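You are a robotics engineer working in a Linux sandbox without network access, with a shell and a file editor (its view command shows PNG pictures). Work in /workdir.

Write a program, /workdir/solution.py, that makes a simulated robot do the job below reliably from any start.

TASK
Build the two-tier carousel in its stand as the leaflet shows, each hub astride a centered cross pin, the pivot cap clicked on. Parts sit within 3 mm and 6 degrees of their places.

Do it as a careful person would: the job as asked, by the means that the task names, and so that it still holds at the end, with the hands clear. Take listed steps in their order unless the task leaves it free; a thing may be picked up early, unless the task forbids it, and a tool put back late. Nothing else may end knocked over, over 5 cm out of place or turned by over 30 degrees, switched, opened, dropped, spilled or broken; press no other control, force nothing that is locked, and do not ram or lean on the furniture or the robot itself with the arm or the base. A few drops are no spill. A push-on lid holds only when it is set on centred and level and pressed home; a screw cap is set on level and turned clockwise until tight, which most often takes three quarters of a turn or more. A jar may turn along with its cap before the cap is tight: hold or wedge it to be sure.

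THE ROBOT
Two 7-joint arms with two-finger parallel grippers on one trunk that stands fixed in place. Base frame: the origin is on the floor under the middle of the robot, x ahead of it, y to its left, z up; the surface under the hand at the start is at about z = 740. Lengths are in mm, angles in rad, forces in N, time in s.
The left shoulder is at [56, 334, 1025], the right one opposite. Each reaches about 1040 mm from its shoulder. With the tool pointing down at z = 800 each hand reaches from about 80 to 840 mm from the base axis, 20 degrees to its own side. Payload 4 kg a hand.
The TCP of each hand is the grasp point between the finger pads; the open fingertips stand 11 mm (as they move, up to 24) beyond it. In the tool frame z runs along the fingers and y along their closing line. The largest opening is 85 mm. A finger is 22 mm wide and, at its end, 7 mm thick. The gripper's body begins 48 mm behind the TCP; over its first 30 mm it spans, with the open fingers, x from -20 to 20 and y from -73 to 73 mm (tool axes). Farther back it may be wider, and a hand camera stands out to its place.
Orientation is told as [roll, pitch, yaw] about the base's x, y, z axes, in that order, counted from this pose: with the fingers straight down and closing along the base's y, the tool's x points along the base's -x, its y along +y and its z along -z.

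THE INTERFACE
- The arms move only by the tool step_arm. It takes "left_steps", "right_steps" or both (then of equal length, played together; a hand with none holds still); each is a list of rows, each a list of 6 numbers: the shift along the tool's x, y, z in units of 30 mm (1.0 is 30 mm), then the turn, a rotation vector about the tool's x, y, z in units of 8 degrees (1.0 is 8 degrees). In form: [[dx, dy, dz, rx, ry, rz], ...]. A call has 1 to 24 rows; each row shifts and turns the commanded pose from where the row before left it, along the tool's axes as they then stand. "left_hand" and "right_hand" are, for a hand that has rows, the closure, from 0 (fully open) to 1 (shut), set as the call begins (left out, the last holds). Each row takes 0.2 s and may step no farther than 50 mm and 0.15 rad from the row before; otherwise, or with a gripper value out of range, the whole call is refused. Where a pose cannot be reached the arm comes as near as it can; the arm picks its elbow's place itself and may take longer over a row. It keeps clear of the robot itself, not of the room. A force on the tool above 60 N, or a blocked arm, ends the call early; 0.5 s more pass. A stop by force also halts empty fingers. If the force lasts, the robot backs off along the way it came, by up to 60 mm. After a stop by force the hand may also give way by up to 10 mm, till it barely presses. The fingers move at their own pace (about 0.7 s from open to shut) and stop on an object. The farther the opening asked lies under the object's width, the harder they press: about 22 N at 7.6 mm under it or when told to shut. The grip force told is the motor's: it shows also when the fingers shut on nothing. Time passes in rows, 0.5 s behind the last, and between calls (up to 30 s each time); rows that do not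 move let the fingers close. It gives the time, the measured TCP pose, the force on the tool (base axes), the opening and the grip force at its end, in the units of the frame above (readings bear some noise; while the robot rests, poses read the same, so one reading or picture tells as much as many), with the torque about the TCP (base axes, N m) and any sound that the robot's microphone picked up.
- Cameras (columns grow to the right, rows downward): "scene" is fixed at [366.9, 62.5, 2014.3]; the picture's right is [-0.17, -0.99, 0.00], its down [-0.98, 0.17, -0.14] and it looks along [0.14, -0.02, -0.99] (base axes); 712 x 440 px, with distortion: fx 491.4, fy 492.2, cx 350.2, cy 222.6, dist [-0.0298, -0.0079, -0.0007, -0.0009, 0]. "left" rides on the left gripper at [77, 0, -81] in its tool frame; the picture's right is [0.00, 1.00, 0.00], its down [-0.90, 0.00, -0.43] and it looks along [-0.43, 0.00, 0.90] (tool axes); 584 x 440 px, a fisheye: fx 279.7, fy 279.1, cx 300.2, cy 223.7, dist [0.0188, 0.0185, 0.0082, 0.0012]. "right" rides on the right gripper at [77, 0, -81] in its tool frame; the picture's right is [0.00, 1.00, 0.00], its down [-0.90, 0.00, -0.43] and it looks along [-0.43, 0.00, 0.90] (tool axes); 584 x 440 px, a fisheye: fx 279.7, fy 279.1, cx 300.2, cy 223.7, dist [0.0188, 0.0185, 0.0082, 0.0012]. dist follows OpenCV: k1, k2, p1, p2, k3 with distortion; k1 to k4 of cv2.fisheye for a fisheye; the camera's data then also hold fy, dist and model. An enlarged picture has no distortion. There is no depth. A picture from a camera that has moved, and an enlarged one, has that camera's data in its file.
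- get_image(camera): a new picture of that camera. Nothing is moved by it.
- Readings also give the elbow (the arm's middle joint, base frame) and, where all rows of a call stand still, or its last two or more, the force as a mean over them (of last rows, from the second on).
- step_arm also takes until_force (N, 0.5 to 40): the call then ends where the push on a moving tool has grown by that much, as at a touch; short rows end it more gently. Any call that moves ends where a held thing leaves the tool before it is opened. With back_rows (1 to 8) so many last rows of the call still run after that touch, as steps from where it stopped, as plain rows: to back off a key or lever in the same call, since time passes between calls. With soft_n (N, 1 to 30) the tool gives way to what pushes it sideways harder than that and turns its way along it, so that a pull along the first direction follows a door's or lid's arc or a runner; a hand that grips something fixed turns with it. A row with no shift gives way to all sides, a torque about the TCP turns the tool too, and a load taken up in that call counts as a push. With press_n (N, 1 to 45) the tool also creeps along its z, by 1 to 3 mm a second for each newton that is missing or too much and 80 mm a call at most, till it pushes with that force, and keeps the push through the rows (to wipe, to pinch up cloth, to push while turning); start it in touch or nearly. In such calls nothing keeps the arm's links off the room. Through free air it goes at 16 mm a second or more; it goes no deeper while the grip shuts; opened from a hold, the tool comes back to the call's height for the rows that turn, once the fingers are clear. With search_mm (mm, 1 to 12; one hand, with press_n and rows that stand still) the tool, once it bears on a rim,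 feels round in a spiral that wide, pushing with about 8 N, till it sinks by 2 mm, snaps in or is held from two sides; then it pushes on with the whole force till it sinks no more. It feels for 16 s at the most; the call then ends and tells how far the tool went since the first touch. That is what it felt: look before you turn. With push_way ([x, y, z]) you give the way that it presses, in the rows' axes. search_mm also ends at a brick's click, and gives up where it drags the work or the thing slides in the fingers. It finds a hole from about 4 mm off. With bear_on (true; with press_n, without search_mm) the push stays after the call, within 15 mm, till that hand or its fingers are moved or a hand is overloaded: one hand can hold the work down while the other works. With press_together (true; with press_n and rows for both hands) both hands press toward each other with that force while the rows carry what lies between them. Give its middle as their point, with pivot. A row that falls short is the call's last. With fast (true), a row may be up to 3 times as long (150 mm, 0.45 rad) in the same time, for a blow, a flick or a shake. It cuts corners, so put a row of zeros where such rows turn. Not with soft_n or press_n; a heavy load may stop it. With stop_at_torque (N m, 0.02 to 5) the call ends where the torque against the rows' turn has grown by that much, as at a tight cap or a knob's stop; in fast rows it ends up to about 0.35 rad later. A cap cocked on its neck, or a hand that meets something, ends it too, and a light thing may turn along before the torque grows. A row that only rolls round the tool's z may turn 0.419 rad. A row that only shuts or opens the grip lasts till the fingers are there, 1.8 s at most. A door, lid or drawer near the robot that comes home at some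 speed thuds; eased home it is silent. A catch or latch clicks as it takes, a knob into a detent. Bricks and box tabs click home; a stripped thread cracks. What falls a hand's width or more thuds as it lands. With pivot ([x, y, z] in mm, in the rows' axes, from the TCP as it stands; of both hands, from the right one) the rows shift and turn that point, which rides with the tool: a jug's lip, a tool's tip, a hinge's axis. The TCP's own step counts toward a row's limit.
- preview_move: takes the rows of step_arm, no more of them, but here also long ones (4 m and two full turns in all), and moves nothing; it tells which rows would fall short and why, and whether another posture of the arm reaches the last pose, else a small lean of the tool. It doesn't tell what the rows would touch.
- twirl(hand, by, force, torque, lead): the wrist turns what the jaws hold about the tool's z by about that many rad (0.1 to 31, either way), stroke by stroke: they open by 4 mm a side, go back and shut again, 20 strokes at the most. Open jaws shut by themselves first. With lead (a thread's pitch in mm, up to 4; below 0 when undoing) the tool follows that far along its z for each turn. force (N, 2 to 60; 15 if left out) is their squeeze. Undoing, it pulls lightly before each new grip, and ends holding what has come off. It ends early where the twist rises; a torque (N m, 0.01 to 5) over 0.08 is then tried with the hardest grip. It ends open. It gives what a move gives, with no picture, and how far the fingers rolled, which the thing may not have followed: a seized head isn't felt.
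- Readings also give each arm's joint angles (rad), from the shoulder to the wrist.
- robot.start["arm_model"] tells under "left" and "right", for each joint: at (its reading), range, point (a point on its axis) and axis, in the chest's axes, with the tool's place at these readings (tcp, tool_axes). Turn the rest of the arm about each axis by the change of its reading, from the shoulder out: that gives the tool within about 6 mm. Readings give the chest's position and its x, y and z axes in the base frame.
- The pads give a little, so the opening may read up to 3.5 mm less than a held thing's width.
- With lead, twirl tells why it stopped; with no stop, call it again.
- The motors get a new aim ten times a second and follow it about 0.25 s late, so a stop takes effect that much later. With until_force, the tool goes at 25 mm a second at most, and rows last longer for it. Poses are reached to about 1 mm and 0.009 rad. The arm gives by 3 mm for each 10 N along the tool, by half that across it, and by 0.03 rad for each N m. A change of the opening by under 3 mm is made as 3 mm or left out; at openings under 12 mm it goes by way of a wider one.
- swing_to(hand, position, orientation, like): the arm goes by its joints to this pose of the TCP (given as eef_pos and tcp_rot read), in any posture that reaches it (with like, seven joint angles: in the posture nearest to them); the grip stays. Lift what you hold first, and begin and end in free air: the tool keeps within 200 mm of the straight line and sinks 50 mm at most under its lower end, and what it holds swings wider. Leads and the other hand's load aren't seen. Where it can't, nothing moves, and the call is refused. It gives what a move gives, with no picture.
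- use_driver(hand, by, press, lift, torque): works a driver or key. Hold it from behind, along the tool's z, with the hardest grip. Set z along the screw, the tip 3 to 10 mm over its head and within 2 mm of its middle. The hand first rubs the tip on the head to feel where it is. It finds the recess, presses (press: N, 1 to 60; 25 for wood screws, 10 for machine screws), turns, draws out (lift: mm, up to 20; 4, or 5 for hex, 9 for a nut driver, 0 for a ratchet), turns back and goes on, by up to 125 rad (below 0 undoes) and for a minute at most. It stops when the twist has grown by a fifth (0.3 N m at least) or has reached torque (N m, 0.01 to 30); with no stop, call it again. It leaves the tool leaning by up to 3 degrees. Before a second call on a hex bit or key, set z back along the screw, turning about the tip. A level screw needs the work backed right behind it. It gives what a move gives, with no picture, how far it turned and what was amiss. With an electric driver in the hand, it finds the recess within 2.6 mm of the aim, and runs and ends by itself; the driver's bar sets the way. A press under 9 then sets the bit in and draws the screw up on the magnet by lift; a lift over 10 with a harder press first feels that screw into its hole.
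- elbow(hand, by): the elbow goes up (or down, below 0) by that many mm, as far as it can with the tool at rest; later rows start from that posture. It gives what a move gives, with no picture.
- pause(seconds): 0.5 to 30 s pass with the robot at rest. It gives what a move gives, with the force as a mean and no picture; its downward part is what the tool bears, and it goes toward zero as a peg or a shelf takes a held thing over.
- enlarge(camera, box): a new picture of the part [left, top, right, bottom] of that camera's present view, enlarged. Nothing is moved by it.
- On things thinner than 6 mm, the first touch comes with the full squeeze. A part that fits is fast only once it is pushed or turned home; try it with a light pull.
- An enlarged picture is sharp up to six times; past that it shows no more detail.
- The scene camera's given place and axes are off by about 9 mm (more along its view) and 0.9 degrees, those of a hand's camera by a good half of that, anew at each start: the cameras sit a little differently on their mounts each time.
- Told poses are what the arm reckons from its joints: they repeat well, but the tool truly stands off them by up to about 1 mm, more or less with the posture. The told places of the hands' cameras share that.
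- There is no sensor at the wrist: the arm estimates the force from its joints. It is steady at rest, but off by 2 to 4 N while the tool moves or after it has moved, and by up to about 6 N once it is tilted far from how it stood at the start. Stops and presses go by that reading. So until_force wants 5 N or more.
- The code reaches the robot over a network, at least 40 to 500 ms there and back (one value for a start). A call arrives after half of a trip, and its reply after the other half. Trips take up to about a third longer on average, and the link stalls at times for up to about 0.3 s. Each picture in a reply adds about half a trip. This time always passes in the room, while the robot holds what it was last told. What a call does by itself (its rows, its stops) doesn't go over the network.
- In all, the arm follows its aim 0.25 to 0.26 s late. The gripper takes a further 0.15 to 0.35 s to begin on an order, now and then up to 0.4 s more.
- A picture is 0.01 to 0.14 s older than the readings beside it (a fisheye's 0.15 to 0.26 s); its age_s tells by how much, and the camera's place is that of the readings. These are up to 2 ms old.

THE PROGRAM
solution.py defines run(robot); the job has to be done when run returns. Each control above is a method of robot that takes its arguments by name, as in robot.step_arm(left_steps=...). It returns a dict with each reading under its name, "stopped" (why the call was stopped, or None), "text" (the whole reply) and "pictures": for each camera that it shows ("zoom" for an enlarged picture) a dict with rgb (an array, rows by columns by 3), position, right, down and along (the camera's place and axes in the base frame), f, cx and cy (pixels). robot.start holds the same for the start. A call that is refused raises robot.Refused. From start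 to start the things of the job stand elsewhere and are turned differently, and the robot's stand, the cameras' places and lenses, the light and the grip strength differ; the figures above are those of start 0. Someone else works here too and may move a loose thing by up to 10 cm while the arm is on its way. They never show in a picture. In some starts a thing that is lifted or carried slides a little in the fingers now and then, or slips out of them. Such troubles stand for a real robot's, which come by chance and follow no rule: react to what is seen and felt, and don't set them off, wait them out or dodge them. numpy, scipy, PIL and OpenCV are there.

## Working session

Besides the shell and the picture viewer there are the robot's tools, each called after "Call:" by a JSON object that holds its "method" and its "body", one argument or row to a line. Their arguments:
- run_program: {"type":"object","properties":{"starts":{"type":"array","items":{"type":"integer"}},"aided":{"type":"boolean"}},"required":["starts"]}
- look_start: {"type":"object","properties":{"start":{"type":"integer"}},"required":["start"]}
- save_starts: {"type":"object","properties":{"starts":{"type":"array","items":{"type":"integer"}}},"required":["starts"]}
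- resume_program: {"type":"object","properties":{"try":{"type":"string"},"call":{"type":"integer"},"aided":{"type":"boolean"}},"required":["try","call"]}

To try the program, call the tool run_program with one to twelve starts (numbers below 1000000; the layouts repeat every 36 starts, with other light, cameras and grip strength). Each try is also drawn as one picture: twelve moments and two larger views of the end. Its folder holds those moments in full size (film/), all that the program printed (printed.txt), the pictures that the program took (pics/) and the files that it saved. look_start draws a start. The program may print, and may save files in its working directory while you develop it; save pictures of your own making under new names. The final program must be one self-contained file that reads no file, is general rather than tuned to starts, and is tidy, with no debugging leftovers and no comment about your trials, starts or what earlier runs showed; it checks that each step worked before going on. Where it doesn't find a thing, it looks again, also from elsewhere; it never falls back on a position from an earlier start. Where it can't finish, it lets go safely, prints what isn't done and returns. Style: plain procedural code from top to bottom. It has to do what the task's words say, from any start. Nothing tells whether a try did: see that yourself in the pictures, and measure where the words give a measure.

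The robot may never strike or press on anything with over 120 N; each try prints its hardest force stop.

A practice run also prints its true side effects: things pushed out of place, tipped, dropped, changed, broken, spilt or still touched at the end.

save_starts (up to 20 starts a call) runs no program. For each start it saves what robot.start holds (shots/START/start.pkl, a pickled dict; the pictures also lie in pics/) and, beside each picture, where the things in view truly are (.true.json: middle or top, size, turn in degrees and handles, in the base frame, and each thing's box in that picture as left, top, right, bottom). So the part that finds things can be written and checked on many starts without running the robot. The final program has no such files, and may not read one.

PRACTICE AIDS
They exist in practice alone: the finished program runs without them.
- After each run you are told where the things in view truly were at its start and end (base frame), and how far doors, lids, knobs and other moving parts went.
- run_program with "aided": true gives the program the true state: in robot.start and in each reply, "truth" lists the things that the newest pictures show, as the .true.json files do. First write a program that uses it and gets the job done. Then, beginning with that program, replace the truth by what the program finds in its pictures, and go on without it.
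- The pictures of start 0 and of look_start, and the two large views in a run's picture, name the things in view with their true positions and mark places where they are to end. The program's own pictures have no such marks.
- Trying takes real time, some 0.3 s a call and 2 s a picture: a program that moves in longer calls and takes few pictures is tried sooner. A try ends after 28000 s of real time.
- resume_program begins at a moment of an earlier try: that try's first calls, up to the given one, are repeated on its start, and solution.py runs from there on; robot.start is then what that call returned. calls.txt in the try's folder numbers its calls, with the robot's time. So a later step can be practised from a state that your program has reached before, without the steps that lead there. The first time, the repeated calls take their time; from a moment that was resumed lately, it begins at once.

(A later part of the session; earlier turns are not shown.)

View /workdir/dev/m.png

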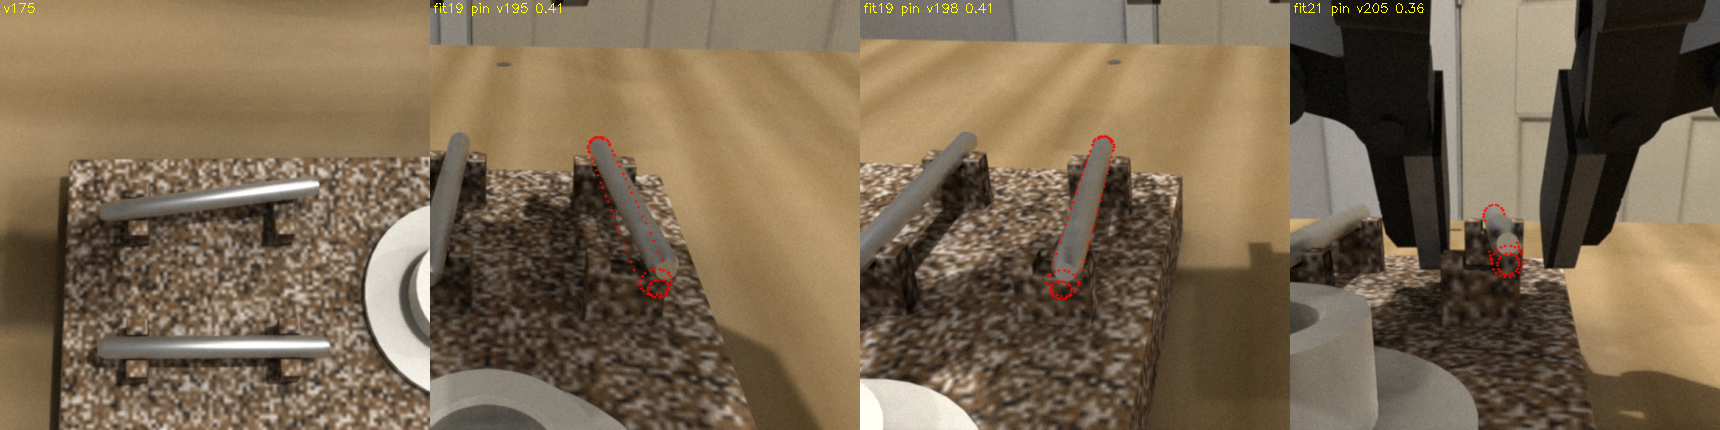

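```bash
cd /workdir && wc -l src/*.py && cat src/a_base.py src/b_vision.py
```

```text
  180 src/a_base.py
  141 src/b_vision.py
  317 src/c_arms.py
  241 src/d_find.py
  445 src/e_handle.py
   37 src/f_run.py
 1361 total
"""Builds the two-tier corner carousel as its leaflet shows.

Lengths are in mm and angles in rad. A pose is a 4 x 4 matrix in the base frame. Every part is
found with the hand cameras, which are calibrated first, by fitting a model of its edges.
"""
import math
from functools import lru_cache, reduce
from itertools import combinations, product

import cv2
import numpy as np
from numpy.linalg import inv, norm
from scipy.optimize import least_squares
from scipy.sparse.csgraph import dijkstra
from scipy.spatial import cKDTree
from scipy.spatial.transform import Rotation

# ---------------------------------------------------------------- poses

QUARTER = math.pi / 2


def shift(x=0.0, y=0.0, z=0.0):
    pose = np.eye(4)
    pose[:3, 3] = x, y, z
    return pose


def turn(x=0.0, y=0.0, z=0.0):
    pose = np.eye(4)
    pose[:3, :3] = Rotation.from_rotvec([x, y, z]).as_matrix()
    return pose


def nudge(six):
    return shift(*six[:3]) @ turn(*six[3:])


def gap(a, b):
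    """Shift and turn from pose a to pose b, in the axes of a."""
    d = inv(a) @ b
    return np.r_[d[:3, 3], Rotation.from_matrix(d[:3, :3]).as_rotvec()]


def carry(pose, points):
    return np.asarray(points, float) @ pose[:3, :3].T + pose[:3, 3]


def unit(v):
    return v / np.maximum(norm(v, axis=-1, keepdims=True), 1e-9)


def heading(pose):
    return math.atan2(pose[1, 0], pose[0, 0])


def lean(tilt):
    """The fingers point down and, by tilt, ahead along x; the camera trails behind them."""
    return turn(y=-tilt) @ np.diag([-1.0, 1.0, -1.0, 1.0])


# ---------------------------------------------------------------- the parts

TABLE_Z, FOAM_Z, SOCKET_Z = 740.0, 760.0, 796.0
FOOT, POLE_TOP, POLE_R, HOLES = 44.0, 279.0, 9.5, (39.0, 179.0)
HUB_SLOT, HUB_FLANGE, HUB_TOP, TRAY_FLOOR, TRAY_TOP, SLOT_R = 6.4, 16.5, 36.0, 3.8, 26.0, 79.4
PIN_HALF, CAP_BORE, CAP_TOP = 33.0, 12.5, 30.0
SAMPLES = 7


def pieces(curve, length, size):
    """Cuts a curve, given over 0..1, into short runs of sample points."""
    count = max(1, round(length / size))
    return curve((np.arange(count)[:, None] + np.linspace(0.05, 0.95, SAMPLES)) / count)


def line(a, b, outward=(0, 0, 0), fillet=0.0, size=7.0):
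    """A straight edge; a rounded one lies a little inside the sharp corner."""
    a, b, outward = np.array(a, float), np.array(b, float), unit(np.array(outward, float))
    trim = unit(b - a) * fillet
    a, b = a + trim - 0.414 * fillet * outward, b - trim - 0.414 * fillet * outward
    return [(run, outward, fillet) for run in pieces(lambda t: a + t[..., None] * (b - a), norm(b - a), size)]


def loop(curve, length, size):
    runs = pieces(lambda t: np.stack(np.broadcast_arrays(*curve(2 * math.pi * t)), -1), length, size)
    return [(run, np.zeros(3), 0.0) for run in runs]


def ring(radius, z, size=7.0):
    return loop(lambda a: (radius * np.cos(a), radius * np.sin(a), z), 6.3 * radius, min(size, 0.6 * radius))


def fourfold(edges):
    turns = [turn(z=k * QUARTER) for k in range(4)]
    return [(carry(t, run), carry(t, outward), fillet) for t in turns for run, outward, fillet in edges]


def block(low, high, fillet, size=7.0):
    edges = []
    for axis in range(3):
        for first, second in ((0, 0), (0, 1), (1, 0), (1, 1)):
            side = np.roll([0.5, first, second], axis)
            a = np.where(side == 1, high, low).astype(float)
            b = np.where(side == 0, low, high).astype(float)
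            edges += line(a, b, 2 * side - 1, fillet, size)
    return edges


def square_hole(half, z, fillet):
    return fourfold(line((half, -half, z), (half, half, z), (-1, 0, 1), fillet))


def cross_hole(z, side):
    return loop(lambda a: (side * np.sqrt(POLE_R ** 2 - (3.2 * np.cos(a)) ** 2), 3.2 * np.cos(a), z + 3.2 * np.sin(a)), 20, 1.7)


def solid(boxes=(), tubes=()):
    """A body of boxes (low corner, high corner) and of tubes round z (inner radius, outer radius, from, to)."""
    return dict(boxes=boxes, tubes=tubes, size=max(norm(np.abs(box).max(0)) for box in [*boxes, *[[t[1:]] for t in tubes]]))


def distance(shape, pose, points):
    """How far the points lie outside a body."""
    x, y, z = np.moveaxis(carry(inv(pose), points), -1, 0)
    radius = np.hypot(x, y)
    sides = [(a[0] - x, x - b[0], a[1] - y, y - b[1], a[2] - z, z - b[2]) for a, b in shape["boxes"]]
    sides += [((inner or -outer) - radius, radius - outer, bottom - z, z - top) for inner, outer, bottom, top in shape["tubes"]]
    return reduce(np.minimum, [reduce(np.maximum, side) for side in sides])


def skin(shape, pitch):
    """Points all over a body."""
    def spaced(a, b):
        return np.linspace(a, b, math.ceil((b - a) / pitch) + 1)
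    points = [(x, y, z) for a, b in shape["boxes"] for x, y, z in product(*map(spaced, a, b))
              if x in (a[0], b[0]) or y in (a[1], b[1]) or z in (a[2], b[2])]
    for inner, outer, bottom, top in shape["tubes"]:
        points += [(r * math.cos(s / r), r * math.sin(s / r), z)
                   for r in spaced(inner or outer, outer) for s in spaced(0, 6 * r) for z in spaced(bottom, top)]
    return np.array(points)


def model(edges, barrels=(), boxes=(), tubes=()):
    """A body with its edges. A barrel (radius, from, to) is a full tube that shows two side lines."""
    runs, outward, fillet = (np.array(column) for column in zip(*edges))
    shape = solid(boxes, [*tubes, *[(0, *barrel) for barrel in barrels]])
    return dict(shape, runs=runs, outward=outward, fillet=fillet, barrels=barrels, skin=skin(shape, 16))


SOCKET_BOX = ((-20, -20, -20), (20, 20, 0))
FOOT_BOX = ((-6.7, -6.7, -FOOT), (6.7, 6.7, 0))
HUB_BOX = ((-15, -15, HUB_FLANGE), (15, 15, HUB_TOP))
BOSS_BOX = ((-22, -22, TRAY_FLOOR), (22, 22, TRAY_TOP))
PLATE_BOX = ((-56.5, -2.5, -25), (56.5, 2.5, 25))
RIB_BOXES = [((x, y - 1.65, TRAY_FLOOR), (x + 8.9, y + 1.65, TRAY_TOP)) for x in (22, 127.9) for y in (-4.27, 4.27)]
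MODELS = {
    "socket": model(block(*SOCKET_BOX, 1.0) + square_hole(6.85, 0, 1.0), boxes=[SOCKET_BOX, ((-90, -90, -56), (90, 90, -20))]),
    "pole": model(block(*FOOT_BOX, 1.0) + ring(POLE_R, 0, 3) + ring(POLE_R - 1.5, POLE_TOP, 3) + ring(POLE_R, POLE_TOP - 1.5, 3)
                  + [e for z in HOLES for side in (-1, 1) for e in cross_hole(z, side)],
                  barrels=[(POLE_R, 0, POLE_TOP - 1.5)], boxes=[FOOT_BOX]),
    "pin": model(ring(2, -33) + ring(2, 33) + ring(3, -31) + ring(3, 31), barrels=[(3, -31, 31)]),
    "hub": model(block(*HUB_BOX, 1.0) + ring(9.75, HUB_TOP) + ring(28, HUB_FLANGE) + ring(28, HUB_SLOT),
                 barrels=[(28, HUB_SLOT, HUB_FLANGE)], boxes=[HUB_BOX]),
    "tray": model(block(*BOSS_BOX, 1.0) + square_hole(15.1, TRAY_TOP, 1.0) + ring(140.9, TRAY_TOP, 14) + ring(136.7, TRAY_TOP, 14)
                  + fourfold([e for box in RIB_BOXES for e in block(*box, 1.0, 9) if norm(e[0][-1] - e[0][0]) > 3]),
                  boxes=[BOSS_BOX], tubes=[(136.7, 140.9, 0, TRAY_TOP), (15, 140, 0, TRAY_FLOOR)]),
    "partition": model(block(*PLATE_BOX, 1.0, 11) + 4 * [e for e in block(*PLATE_BOX, 1.0) if np.ptp(e[0][:, 1]) > 1], boxes=[PLATE_BOX]),
    "collar": model(ring(29, 0) + ring(29, 4) + ring(16, 4) + ring(16, 18) + ring(10.3, 18), barrels=[(29, 0, 4), (16, 4, 18)]),
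    "cap": model(ring(13.5, 0) + ring(13.5, 18) + ring(4.5, 18) + ring(4.5, 29) + ring(3.5, 30),
                 barrels=[(13.5, 0, 18), (4.5, 18, 29)]),
}
FOCUS = dict(socket=((0, 0, -5), 45), pole=((0, 0, 15), 85), pin=((0, 0, 0), 48), hub=((0, 0, 18), 48), tray=((0, 0, 12), 65),
             partition=((0, 0, 10), 80), collar=((0, 0, 9), 45), cap=((0, 0, 15), 35))


def focus(kind, pose):
    """The middle and the radius of the ball that holds a part's telling features."""
    point, radius = FOCUS[kind]
    return carry(pose, point), radius


# ---------------------------------------------------------------- fitting a part to pictures

MOUNT = np.array([[0, -0.9028, -0.43, 77], [1, 0, 0, 0], [0, -0.43, 0.9028, -81], [0, 0, 0, 1]])
mount_error = {}


def camera_pose(view):
    return view["tool"] @ MOUNT @ nudge(mount_error[view["hand"]])


def project(view, points):
    """Pixels of the points, and their depths."""
    local = carry(inv(camera_pose(view)), points)
    depth = np.maximum(local[..., 2], 1.0)
    return local[..., :2] / depth[..., None] * view["f"] + view["centre"], depth


def sample(image, pixels):
    pixels = pixels.astype(np.float32)
    return cv2.remap(image, pixels[..., 0], pixels[..., 1], cv2.INTER_LINEAR, borderMode=cv2.BORDER_REPLICATE)


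def in_picture(view, pixels):
    return np.all((pixels > 2) & (pixels < np.array(view["image"].shape[1::-1]) - 3), axis=-1)


def fingertip(width):
    """How far the fingertips stand beyond the TCP."""
    return 24.3 - 13.3 * ((width - 6) / 79) ** 2


def gripper_shape(width):
    tip, half, span = fingertip(width), width / 2, 64 + width / 8.5
    finger = [((-11, half, tip - 6), (11, half + 7, tip)), ((-11, half, tip - 39), (11, half + 14, tip - 6)),
              ((-20, half + 2, -55), (20, half + 30, tip - 39))]
    mirrored = [((a[0], -b[1], a[2]), (b[0], -a[1], b[2])) for a, b in finger]
    return solid(finger + mirrored + [((-20, -span, -105), (13, span, -50))])


@lru_cache(None)
def hand_skin(width):
    behind = solid([((-53, -15, -117), (-29, 15, -79)), ((0, -48, -166), (76, 48, -128))], [(0, 38, -128, -95)])
    camera = product(((62, -88), (73, -83), (84, -78), (90, -90), (96, -101), (75, -111)), (-13, 0, 13))
    return np.vstack([skin(gripper_shape(width), 15), skin(behind, 17), [(x, y, z) for (x, z), y in camera]])


def hidden(shape, pose, eye, points, margin):
    """Which of the points a body, grown by the margin, hides from the eye."""
    rays = points[..., None, :] + (eye - points)[..., None, :] * np.linspace(0.07, 0.92, 90)[:, None] ** 2
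    return np.any(distance(shape, pose, rays) < margin, axis=-1)


def visible_edges(kind, pose, view, others):
    """Runs of edge points of a part that this view should show, in the base frame."""
    shape, eye = MODELS[kind], camera_pose(view)[:3, 3]
    local_eye = carry(inv(pose), eye)
    runs, outward = shape["runs"], shape["outward"]
    along, sight = unit(runs[:, -1] - runs[:, 0]), local_eye - runs[:, SAMPLES // 2]
    sight = unit(sight - along * np.sum(sight * along, 1, keepdims=True))
    facing = np.sum(outward * sight, 1, keepdims=True)
    rim = np.where(facing < 0.707, unit(outward - facing * sight) - outward, 0)
    runs = (runs + (shape["fillet"][:, None] * rim)[:, None])[facing[:, 0] > -0.7]
    for radius, bottom, top in shape["barrels"]:
        half = math.acos(min(1.0, radius / max(norm(local_eye[:2]), 1e-6)))
        for angle in math.atan2(local_eye[1], local_eye[0]) + np.array([-half, half]):
            x, y = radius * math.cos(angle), radius * math.sin(angle)
            runs = np.concatenate([runs, [edge[0] for edge in line((x, y, bottom), (x, y, top))]])
    runs = carry(pose, runs)
    pixels, depth = project(view, runs)
    shown = norm(pixels[:, -1] - pixels[:, 0], axis=1) * depth[:, 0] / view["f"] / norm(runs[:, -1] - runs[:, 0], axis=1)
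    runs = runs[np.all(in_picture(view, pixels), 1) & (shown > 0.2) & (runs[:, SAMPLES // 2, 2] > view["floor"])]
    blockers = [(shape, pose, -0.5), (gripper_shape(view["width"]), view["tool"], 0.6)]
    for blocker, where, margin in blockers + [(MODELS[name], where, 0.5) for name, where in [*others, *view["load"]]]:
        runs = runs[~np.any(hidden(blocker, where, eye, runs[:, [0, -1]], margin), 1)]
    return runs


def edge_candidates(view, runs, basis, reach):
    """For each run: how a nudge in the basis moves it across itself, and the clearest image edges beside it (mm)."""
    pixels, depth = project(view, runs)
    scale = view["f"] / depth[:, SAMPLES // 2]
    across = unit(np.gradient(pixels, axis=1))[..., ::-1] * [1, -1]
    middle = carry(inv(basis), runs[:, SAMPLES // 2])
    jacobian = np.stack([np.sum((project(view, carry(basis @ nudge(step), middle))[0] - pixels[:, SAMPLES // 2])
                                * across[:, SAMPLES // 2], 1) for step in np.eye(6) * 1e-4], 1) / 1e-4 / scale[:, None]
    blur = max(1.1, np.median(scale) * max(0.15, reach / 30))
    pitch = blur / np.median(scale) / 1.5
    offsets = np.arange(-math.ceil(reach / pitch) - 2, math.ceil(reach / pitch) + 3) * pitch
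    grid = pixels[:, :, None] + across[:, :, None] * (offsets * scale[:, None, None])[..., None]
    colour = sample(cv2.GaussianBlur(view["image"], (0, 0), blur), grid.reshape(-1, len(offsets), 2))
    slope = 3.75 * np.gradient(colour.reshape(*grid.shape[:3], 3), axis=2)
    contrast = np.sqrt(np.mean(slope.mean(1) ** 2, -1))
    clarity = contrast ** 2 / (contrast ** 2 + 0.7 * slope.var(1).mean(-1) + 0.04 ** 2)
    before, here, after = contrast[:, :-2], contrast[:, 1:-1], contrast[:, 2:]
    usable = (here > before) & (here >= after) & in_picture(view, grid[:, SAMPLES // 2, 1:-1])
    strength = np.where(usable, clarity[:, 1:-1] * (0.7 + 0.3 * here / (here + 0.15)), 0)
    place = offsets[1:-1] + pitch * np.clip(0.5 * (before - after) / np.minimum(before - 2 * here + after, -1e-9), -0.5, 0.5)
    best = np.argsort(-strength, axis=1)[:, :6]
    return jacobian, np.take_along_axis(place, best, 1), np.take_along_axis(strength, best, 1)


def fit(kind, guess, views, spread, basis=None, others=()):
    """The pose of a part that best explains the views, and the share of its edges that are seen there.

    spread says how far the guess may be off along and about the axes of the basis, which is the part itself if none is given.
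    """
    basis = guess if basis is None else basis
    spread, local, x = np.array(spread, float), inv(basis) @ guess, np.zeros(6)
    random = np.random.default_rng(0)
    finest = max(0.25, 0.6 * min(project(view, guess[:3, 3])[1] / view["f"] for view in views))
    start = float(np.clip(max(spread[:3].max(), 25 * spread[3:].max()) / 2, 2 * finest, 4.0))
    for stage, tolerance in enumerate(np.geomspace(start, finest, 4)):
        here = basis @ nudge(x)
        reach = max(1.5, 6 * tolerance)
        found = [(view, visible_edges(kind, here @ local, view, others)) for view in views]
        found = [edge_candidates(view, runs, here, reach) for view, runs in found if len(runs)]
        if sum(len(f[0]) for f in found) < 6:
            return guess, 0.0
        jacobian, place, strength = (np.concatenate(column) for column in zip(*found))
        jacobian, start_at = jacobian * spread, x / spread

        def agreement(steps):
            miss = (steps @ jacobian.T)[..., None].astype(np.float32) - place.astype(np.float32)
            return strength * np.exp(-0.5 * (miss / tolerance) ** 2)

        def best_of(steps):
            return steps[np.argmax(agreement(steps).max(-1).sum(-1) - 0.3 * np.sum((start_at + steps) ** 2, -1))]

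        step = best_of(np.vstack([np.zeros(6), random.normal(0, tolerance / start, (600 if stage == 0 else 150, 6))]))
        for direction in np.linalg.svd(jacobian, full_matrices=False)[2]:
            span = min(2.5, reach / max(np.abs(jacobian @ direction).max(), 1e-6))
            step = best_of(step + np.linspace(-span, span, 31)[:, None] * direction)
        for _ in range(8):
            match = agreement(step)
            weight = match.max(1) / (2 * tolerance) ** 2
            target = place[np.arange(len(place)), match.argmax(1)]
            step = np.linalg.solve(jacobian.T * weight @ jacobian + np.eye(6), jacobian.T @ (weight * target) - start_at)
        x = gap(basis, here @ nudge(step * spread))
    return basis @ nudge(x) @ local, float(np.mean(agreement(step).max(1)))
```

```bash
cd /workdir && cat src/c_arms.py
```

```text
# ---------------------------------------------------------------- talking to the robot

HANDS = ("right", "left")
ROW_UNITS = np.array([30.0] * 3 + [math.radians(8)] * 3)
session = {"random": np.random.default_rng(0)}
now, aim, opening = {}, {}, {}
parts, held, fitted, job = {}, {}, {}, {}


class Trouble(Exception):
    """A step did not go as it should."""


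class Slip(Trouble):
    """A part has left the hand."""


def kind_of(name):
    return name.split()[0]


def other_hand(hand):
    return HANDS[hand == "right"]


def call(control, **arguments):
    """Works one of the robot's controls, and returns why it stopped short, if it did."""
    now.update(getattr(session["robot"], control)(**arguments))
    session["at rest"] = control in ("pause", "enlarge")
    job["clicked"] = job.get("clicked") or any(sound in now["text"] for sound in ("snap", "click"))
    for hand, (name, in_hand) in list(held.items()):
        if "left the tool" in now["text"] or now[hand + "_width"] < opening[hand] - 3:
            del held[hand]
            parts[name], aim[hand] = tool(hand) @ in_hand, tool(hand)
            raise Slip("the %s slipped out of the fingers" % name)
    return now["stopped"] or ("out of reach" if "out of reach" in now["text"] else None)


def rest():
    if not session["at rest"]:
        call("pause", seconds=0.5)


def tool(hand):
    pose = shift(*now[hand + "_eef_pos"])
    pose[:3, :3] = Rotation.from_euler("xyz", now[hand + "_tcp_rot"]).as_matrix()
    return pose @ lean(0)


def joints(hand):
    return np.array(now[hand + "_joint angles"], float)


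def move(hand, goal, pace=25.0, **options):
    """Takes the tool straight to a pose, by at most pace mm a row. Returns why it stopped short, if it did."""
    start, way = aim[hand], gap(aim[hand], goal)
    count = max(1, math.ceil(norm(way[:3]) / pace), math.ceil(norm(way[3:]) / 0.1))
    poses = [start @ nudge(way * k / count) for k in range(count + 1)]
    rows = [(gap(a, b) / ROW_UNITS).tolist() for a, b in zip(poses, poses[1:])]
    for first in range(0, count, 24):
        stopped = call("step_arm", **{hand + "_steps": rows[first:first + 24]}, **options)
        if stopped:
            done = np.clip(gap(start, tool(hand))[:3] @ way[:3] / max(way[:3] @ way[:3], 1e-6), 0, 1)
            aim[hand] = start @ nudge(way * done) if "on the row's line" in stopped else tool(hand)
            return stopped
    aim[hand] = goal
    return None


def settle(hand, goal):
    """Takes the tool gently to a pose, and makes up for it where the arm sags. Returns why it stopped short, if it did."""
    stopped = move(hand, goal, 4, until_force=8)
    for _ in range(0 if stopped else 2):
        rest()
        miss = goal[:3, 3] - tool(hand)[:3, 3]
        if not 1.0 < norm(miss) < 2.5:
            break
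        move(hand, shift(*(miss - 0.4 * unit(miss))) @ goal)
        aim[hand] = goal
    return stopped


def grip(hand, width):
    if width != opening[hand]:
        opening[hand] = width
        call("step_arm", **{hand + "_steps": [[0.0] * 6], hand + "_hand": 1 - width / 85})


def look(hand, point, radius, floor=0.0):
    """An enlarged picture of the ball round a point; edges below the floor are taken as hidden."""
    rest()
    lens = session["lenses"][hand]
    ray = carry(inv(tool(hand) @ MOUNT @ nudge(mount_error[hand])), point)
    middle = [lens["cx"], lens["cy"]] + lens["f"] * math.atan2(norm(ray[:2]), ray[2]) * unit(ray[:2])
    half = np.clip(lens["f"] * math.atan(radius / norm(ray)), 48, 170)
    corner = np.clip(middle - half, 0, np.array(lens["rgb"].shape[1::-1]) - 2 * half)
    call("enlarge", camera=hand, box=[int(v) for v in np.r_[corner, corner + 2 * half]])
    picture, where = now["pictures"]["zoom"], tool(hand)
    axes = np.transpose([picture["right"], picture["down"], picture["along"]])
    where[:3, :3] = Rotation.from_matrix(axes @ MOUNT[:3, :3].T).as_matrix()
    return dict(hand=hand, tool=where, width=now[hand + "_width"], f=picture["f"], centre=np.array([picture["cx"], picture["cy"]]),
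                image=np.log(picture["rgb"].astype(np.float32) + 12), floor=floor,
                load=[(kind_of(held[hand][0]), where @ held[hand][1])] if hand in held else [])


# ---------------------------------------------------------------- planning the arms' ways

ARM_RADIUS = 52.0
TRUNK = solid([((-400, -120, 0), (0, 120, 2000)), ((0, -390, 0), (115, -275, 1060)), ((0, 275, 0), (115, 390, 1060))])
LEAFLET = solid([((0, -1000, 0), (500, 1000, 330))])
arms, furniture = {}, [(TRUNK, np.eye(4))]


def learn_arm(hand, start):
    told = start["arm_model"][hand]
    chest = shift(*start["chest position"])
    chest[:3, :3] = np.transpose(start["chest axes"])
    points, axes = carry(chest, told["point"]), unit(np.array(told["axis"]) @ chest[:3, :3].T)
    twists = np.zeros((7, 4, 4))
    twists[:, :3, :3] = np.cross(np.eye(3), axes[:, None])
    twists[:, :3, 3] = np.cross(points, axes)
    end = shift(*told["tcp"])
    end[:3, :3] = Rotation.from_matrix(np.transpose(told["tool_axes"])).as_matrix()
    arms[hand] = dict(at=np.array(told["at"]), range=np.array(told["range"]), points=points, axes=axes, twists=twists, tool=chest @ end)


def forward(hand, q):
    """Tool poses, joint places and joint axes for a batch of joint angles."""
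    arm = arms[hand]
    angle = (np.atleast_2d(q) - arm["at"])[..., None, None]
    frames = np.eye(4) + np.sin(angle) * arm["twists"] + (1 - np.cos(angle)) * (arm["twists"] @ arm["twists"])
    for joint in range(1, 7):
        frames[:, joint] = frames[:, joint - 1] @ frames[:, joint]
    points, axes = (np.einsum("njab,jb->nja", frames[..., :3, :3], arm[key]) for key in ("points", "axes"))
    return frames[:, -1] @ arm["tool"], points + frames[..., :3, 3], axes


def solve(hand, q, goals, rounds):
    """Joint angles near q for the goals, with the elbow up, and whether they reach them."""
    readiness = np.array([1, 1, 1, 1, 2, 2, 6])
    for _ in range(rounds):
        poses, points, axes = forward(hand, q)
        twist = Rotation.from_matrix(goals[:, :3, :3] @ poses[:, :3, :3].transpose(0, 2, 1)).as_rotvec()
        error = np.c_[(goals[:, :3, 3] - poses[:, :3, 3]) / 300, twist]
        effect = np.concatenate([np.cross(axes, poses[:, None, :3, 3] - points) / 300, axes], 2)
        eased = effect * readiness[:, None]
        step = (eased @ np.linalg.solve(effect.transpose(0, 2, 1) @ eased + 2e-3 * np.eye(6), error[..., None]))[..., 0]
        q = q + step / np.maximum(1, 1.5 * np.abs(step).max(1, keepdims=True))
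        q[:, [1, 3]] = np.maximum(q[:, [1, 3]], [-0.6, 0.05])
    return q, norm(error, axis=1) < 0.004


def arm_spine(points):
    """Points along the middle of the upper arm, the forearm and the wrist."""
    ends = np.stack([points[:, 2], points[:, 3], points[:, 5], points[:, 5] + 1.05 * (points[:, 6] - points[:, 5])], 1)
    share = np.linspace(0, 1, 8)[:, None, None]
    return (ends[:, None, :-1] * (1 - share) + ends[:, None, 1:] * share).reshape(len(points), -1, 3)


def clearance(hand, q, width, load=None, skip=(), floor=FOAM_Z):
    """How near the arm, the hand and its load (name, pose in the hand) come to other things: a row a posture, a column a thing."""
    poses, points, _ = forward(hand, q)
    body = hand_skin(width)
    if load:
        body = np.vstack([body, carry(load[1], MODELS[kind_of(load[0])]["skin"])])
    spine = arm_spine(points)
    cloud = np.concatenate([spine, body @ poses[:, :3, :3].transpose(0, 2, 1) + poses[:, None, :3, 3]], 1)
    girth = np.r_[np.full(spine.shape[1], ARM_RADIUS), np.zeros(len(body))]
    low, high = cloud.min(1) - 2 * ARM_RADIUS, cloud.max(1) + 2 * ARM_RADIUS
    room = [(cloud[..., 2] - floor - girth).min(1)]
    for shape, pose in furniture + [(MODELS[kind_of(name)], pose) for name, pose in parts.items() if name not in skip]:
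        free = np.full(cloud.shape[:2], 2 * ARM_RADIUS)
        if np.any(np.all((low < pose[:3, 3] + shape["size"]) & (high > pose[:3, 3] - shape["size"]), 1)):
            near = np.abs(cloud - pose[:3, 3]).max(-1) < shape["size"] + 2 * ARM_RADIUS
            free[near] = distance(shape, pose, cloud[near])
        room.append((free - girth).min(1))
    other = other_hand(hand)
    if other not in skip:
        wrist = carry(tool(other), [(0, 0, -20), (0, 0, -75), (40, 0, -115)])
        other_spine = np.vstack([arm_spine(forward(other, joints(other))[1])[0], wrist])
        room.append((cKDTree(other_spine).query(cloud, distance_upper_bound=200)[0] - 1.5 * ARM_RADIUS - girth).min(1))
    return np.minimum(np.transpose(room), ARM_RADIUS)


def slack(hand, q):
    """How far each posture is from the ends of the joints' ranges and from a stretched elbow."""
    limits = arms[hand]["range"]
    return np.minimum(np.minimum(q - limits[:, 0], limits[:, 1] - q).min(1) - 0.08, q[:, 3] - 0.3)


def postures(hand, ways, width, skip=(), floor=FOAM_Z):
    """For each way (tool poses passed in turn): the best posture to begin it in, and its ease, 0 if there is none."""
    ways, arm = np.array(ways), arms[hand]
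    swivel = np.tile([-1.0, -0.5, 0, 0.5, 1.0], len(ways))
    goals = np.repeat(ways, 5, 0)
    wrist = goals[:, 0, :3, 3] - 309 * goals[:, 0, :3, 2] - arm["points"][1]
    q = np.tile([0, 0.7, 0, 1.4, 0, 1.0, 0], (len(goals), 1))
    q[:, 0], q[:, 2] = arm["axes"][0, 2] * np.arctan2(wrist[:, 1], wrist[:, 0]) + swivel, 0.8 * swivel
    q = (solve(hand, q, goals[:, 0], 16)[0] + math.pi) % (2 * math.pi) - math.pi
    passed, margin = [], np.full(len(q), 0.4)
    for goal in goals.transpose(1, 0, 2, 3):
        q, reached = solve(hand, q, goal, 6)
        margin = np.min([margin, slack(hand, q), np.abs(q[:, 5]) + 0.05, np.where(reached, 1, -1)], 0)
        passed.append(q)
    ease = np.maximum(margin / 0.4, 0)
    if ease.any():
        room = np.min([clearance(hand, q[ease > 0], width, None, skip, floor) for q in passed], (0, 2))
        ease[ease > 0] *= np.clip(room / 25, 0, 1) ** 0.5
    ease *= np.exp(-0.1 * np.abs(swivel) - 0.08 * np.abs(passed[0] - joints(hand)).max(1))
    best = ease.reshape(-1, 5).argmax(1) + 5 * np.arange(len(ways))
    return passed[0][best], ease[best]


def farthest(hand, poses):
    """The last in a row of poses, leading away from the present one, that the arm gets to without coming close to anything."""
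    poses = np.array([aim[hand], *poses])
    q, reached = solve(hand, np.tile(joints(hand), (len(poses), 1)), poses, 8)
    room = clearance(hand, q, opening[hand], held.get(hand))
    free = reached & (slack(hand, q) > -0.1) & np.all(room > np.minimum(room[0] - 1, 8), 1)
    return poses[np.argmin(np.r_[free[1:], False])]


def waypoints(hand, ends):
    """Postures to pass through: backed off from either end, raised from there, and scattered between the two."""
    random = session["random"]
    exits = np.array(list(product((0, 1), (0, 55, 120), (0, 60, 130, 220, 330))))
    share = np.r_[exits[:, 0], np.clip(random.uniform(-0.2, 1.2, 190), 0, 1)][:, None]
    between = ends[0] + share * (ends[1] - ends[0])
    poses = forward(hand, between)[0]
    poses[:30, :3, 3] += np.outer(exits[:, 2], [0, 0, 1]) - exits[:, 1:2] * poses[:30, :3, 2]
    poses[30:, :3, 3] += random.uniform([-160, -130, 0], [60, 130, 380], (190, 3))
    raised = between[140:] + random.normal([0, -0.25, 0, 0, 0, 0, 0], 0.15, (80, 7))
    return np.vstack([solve(hand, between[:140], poses[:140], 10)[0], raised])


def route(hand, goal):
    """Postures that lead to the goal posture by straight joint moves that touch nothing."""
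    ends = np.array([joints(hand), goal])
    nodes = waypoints(hand, ends)
    nodes = np.vstack([ends, nodes[slack(hand, nodes) > 0]])
    room = clearance(hand, nodes, opening[hand], held.get(hand))
    usable = np.all(room > np.clip(room[:2].min(0) - 2, 10, 30), 1)
    usable[:2] = True
    nodes, room = nodes[usable], room[usable]
    apart = np.abs(nodes[:, None] - nodes)
    tight = np.maximum(0, 30 - room.min(1)) / 15
    cost = 0.5 + apart.max(-1) + 0.3 * apart[..., :4].sum(-1) + tight + tight[:, None]
    cleared = set()
    for _ in range(400):
        before, path = dijkstra(cost, indices=1, return_predecessors=True)[1], [0]
        if before[0] < 0:
            break
        while path[-1] != 1:
            path.append(before[path[-1]])
        legs = [leg for leg in zip(path, path[1:]) if leg not in cleared]
        if not legs:
            return nodes[path[1:]]
        a, b = max(legs, key=lambda leg: tight[list(leg)].max())
        q = np.linspace(nodes[a], nodes[b], 4 + int(apart[a, b] @ [35, 35, 25, 25, 15, 15, 6]))
        places = forward(hand, q)[0][:, :3, 3]
        direct = norm(places - np.linspace(places[0], places[-1], len(q)), axis=1).max() < 150
        direct &= places[:, 2].min() > places[[0, -1], 2].min() - 35
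        needed = np.minimum(24, np.minimum(room[a], room[b]) - 3)
        if direct and all(np.all(clearance(hand, some, opening[hand], held.get(hand)) > needed) for some in (q[1::4], q)):
            cleared.add((a, b))
        else:
            cost[a, b] = cost[b, a] = 0
    raise Trouble("there is no free way for the %s arm" % hand)


def swing(hand, posture, goal=None, splits=4):
    """One straight joint move. A long one, or one that the arm refuses, is made in halves."""
    pose = forward(hand, posture)[0][0] if goal is None else goal
    if np.abs(posture - joints(hand)).max() < 1.8 or not splits:
        angles = Rotation.from_matrix((pose @ lean(0))[:3, :3]).as_euler("xyz")
        try:
            stopped = call("swing_to", hand=hand, position=pose[:3, 3].tolist(), orientation=angles.tolist(), like=posture.tolist())
        except session["robot"].Refused:
            if not splits:
                raise Trouble("the %s arm refuses its way" % hand)
        else:
            aim[hand] = tool(hand) if stopped else pose
            if stopped:
                raise Trouble("the %s arm was stopped on its way: %s" % (hand, stopped))
            return
    swing(hand, (joints(hand) + posture) / 2, None, splits - 1)
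    swing(hand, posture, goal, splits - 1)


def travel(hand, goal, posture):
    """Swings the arm to a tool pose, round whatever is in the way."""
    for node in route(hand, posture)[:-1]:
        swing(hand, node)
    swing(hand, posture, goal)


def begin(hand, ways, liking=1.0):
    """Takes the tool to the start of the easiest of these ways, and returns that way's number."""
    q, ease = postures(hand, ways, opening[hand])
    best = np.argmax(ease * liking)
    if ease[best] <= 0:
        raise Trouble("a place is out of the %s arm's reach" % hand)
    travel(hand, ways[best][0], q[best])
    return best


def handier(ways, liking=1.0):
    """The hand that follows one of these ways most easily. The other one is taken out of its way."""
    hand = max(HANDS, key=lambda hand: np.max(postures(hand, ways, opening[hand], HANDS)[1] * liking))
    park(other_hand(hand))
    return hand


def park(hand):
    place = shift(300, 520 if hand == "left" else -520, 1080)
    if hand not in held and norm(tool(hand)[:3, 3] - place[:3, 3]) > 20:
        begin(hand, [[place @ turn(z=k * math.pi / 4) @ lean(0)] for k in range(8)])
```

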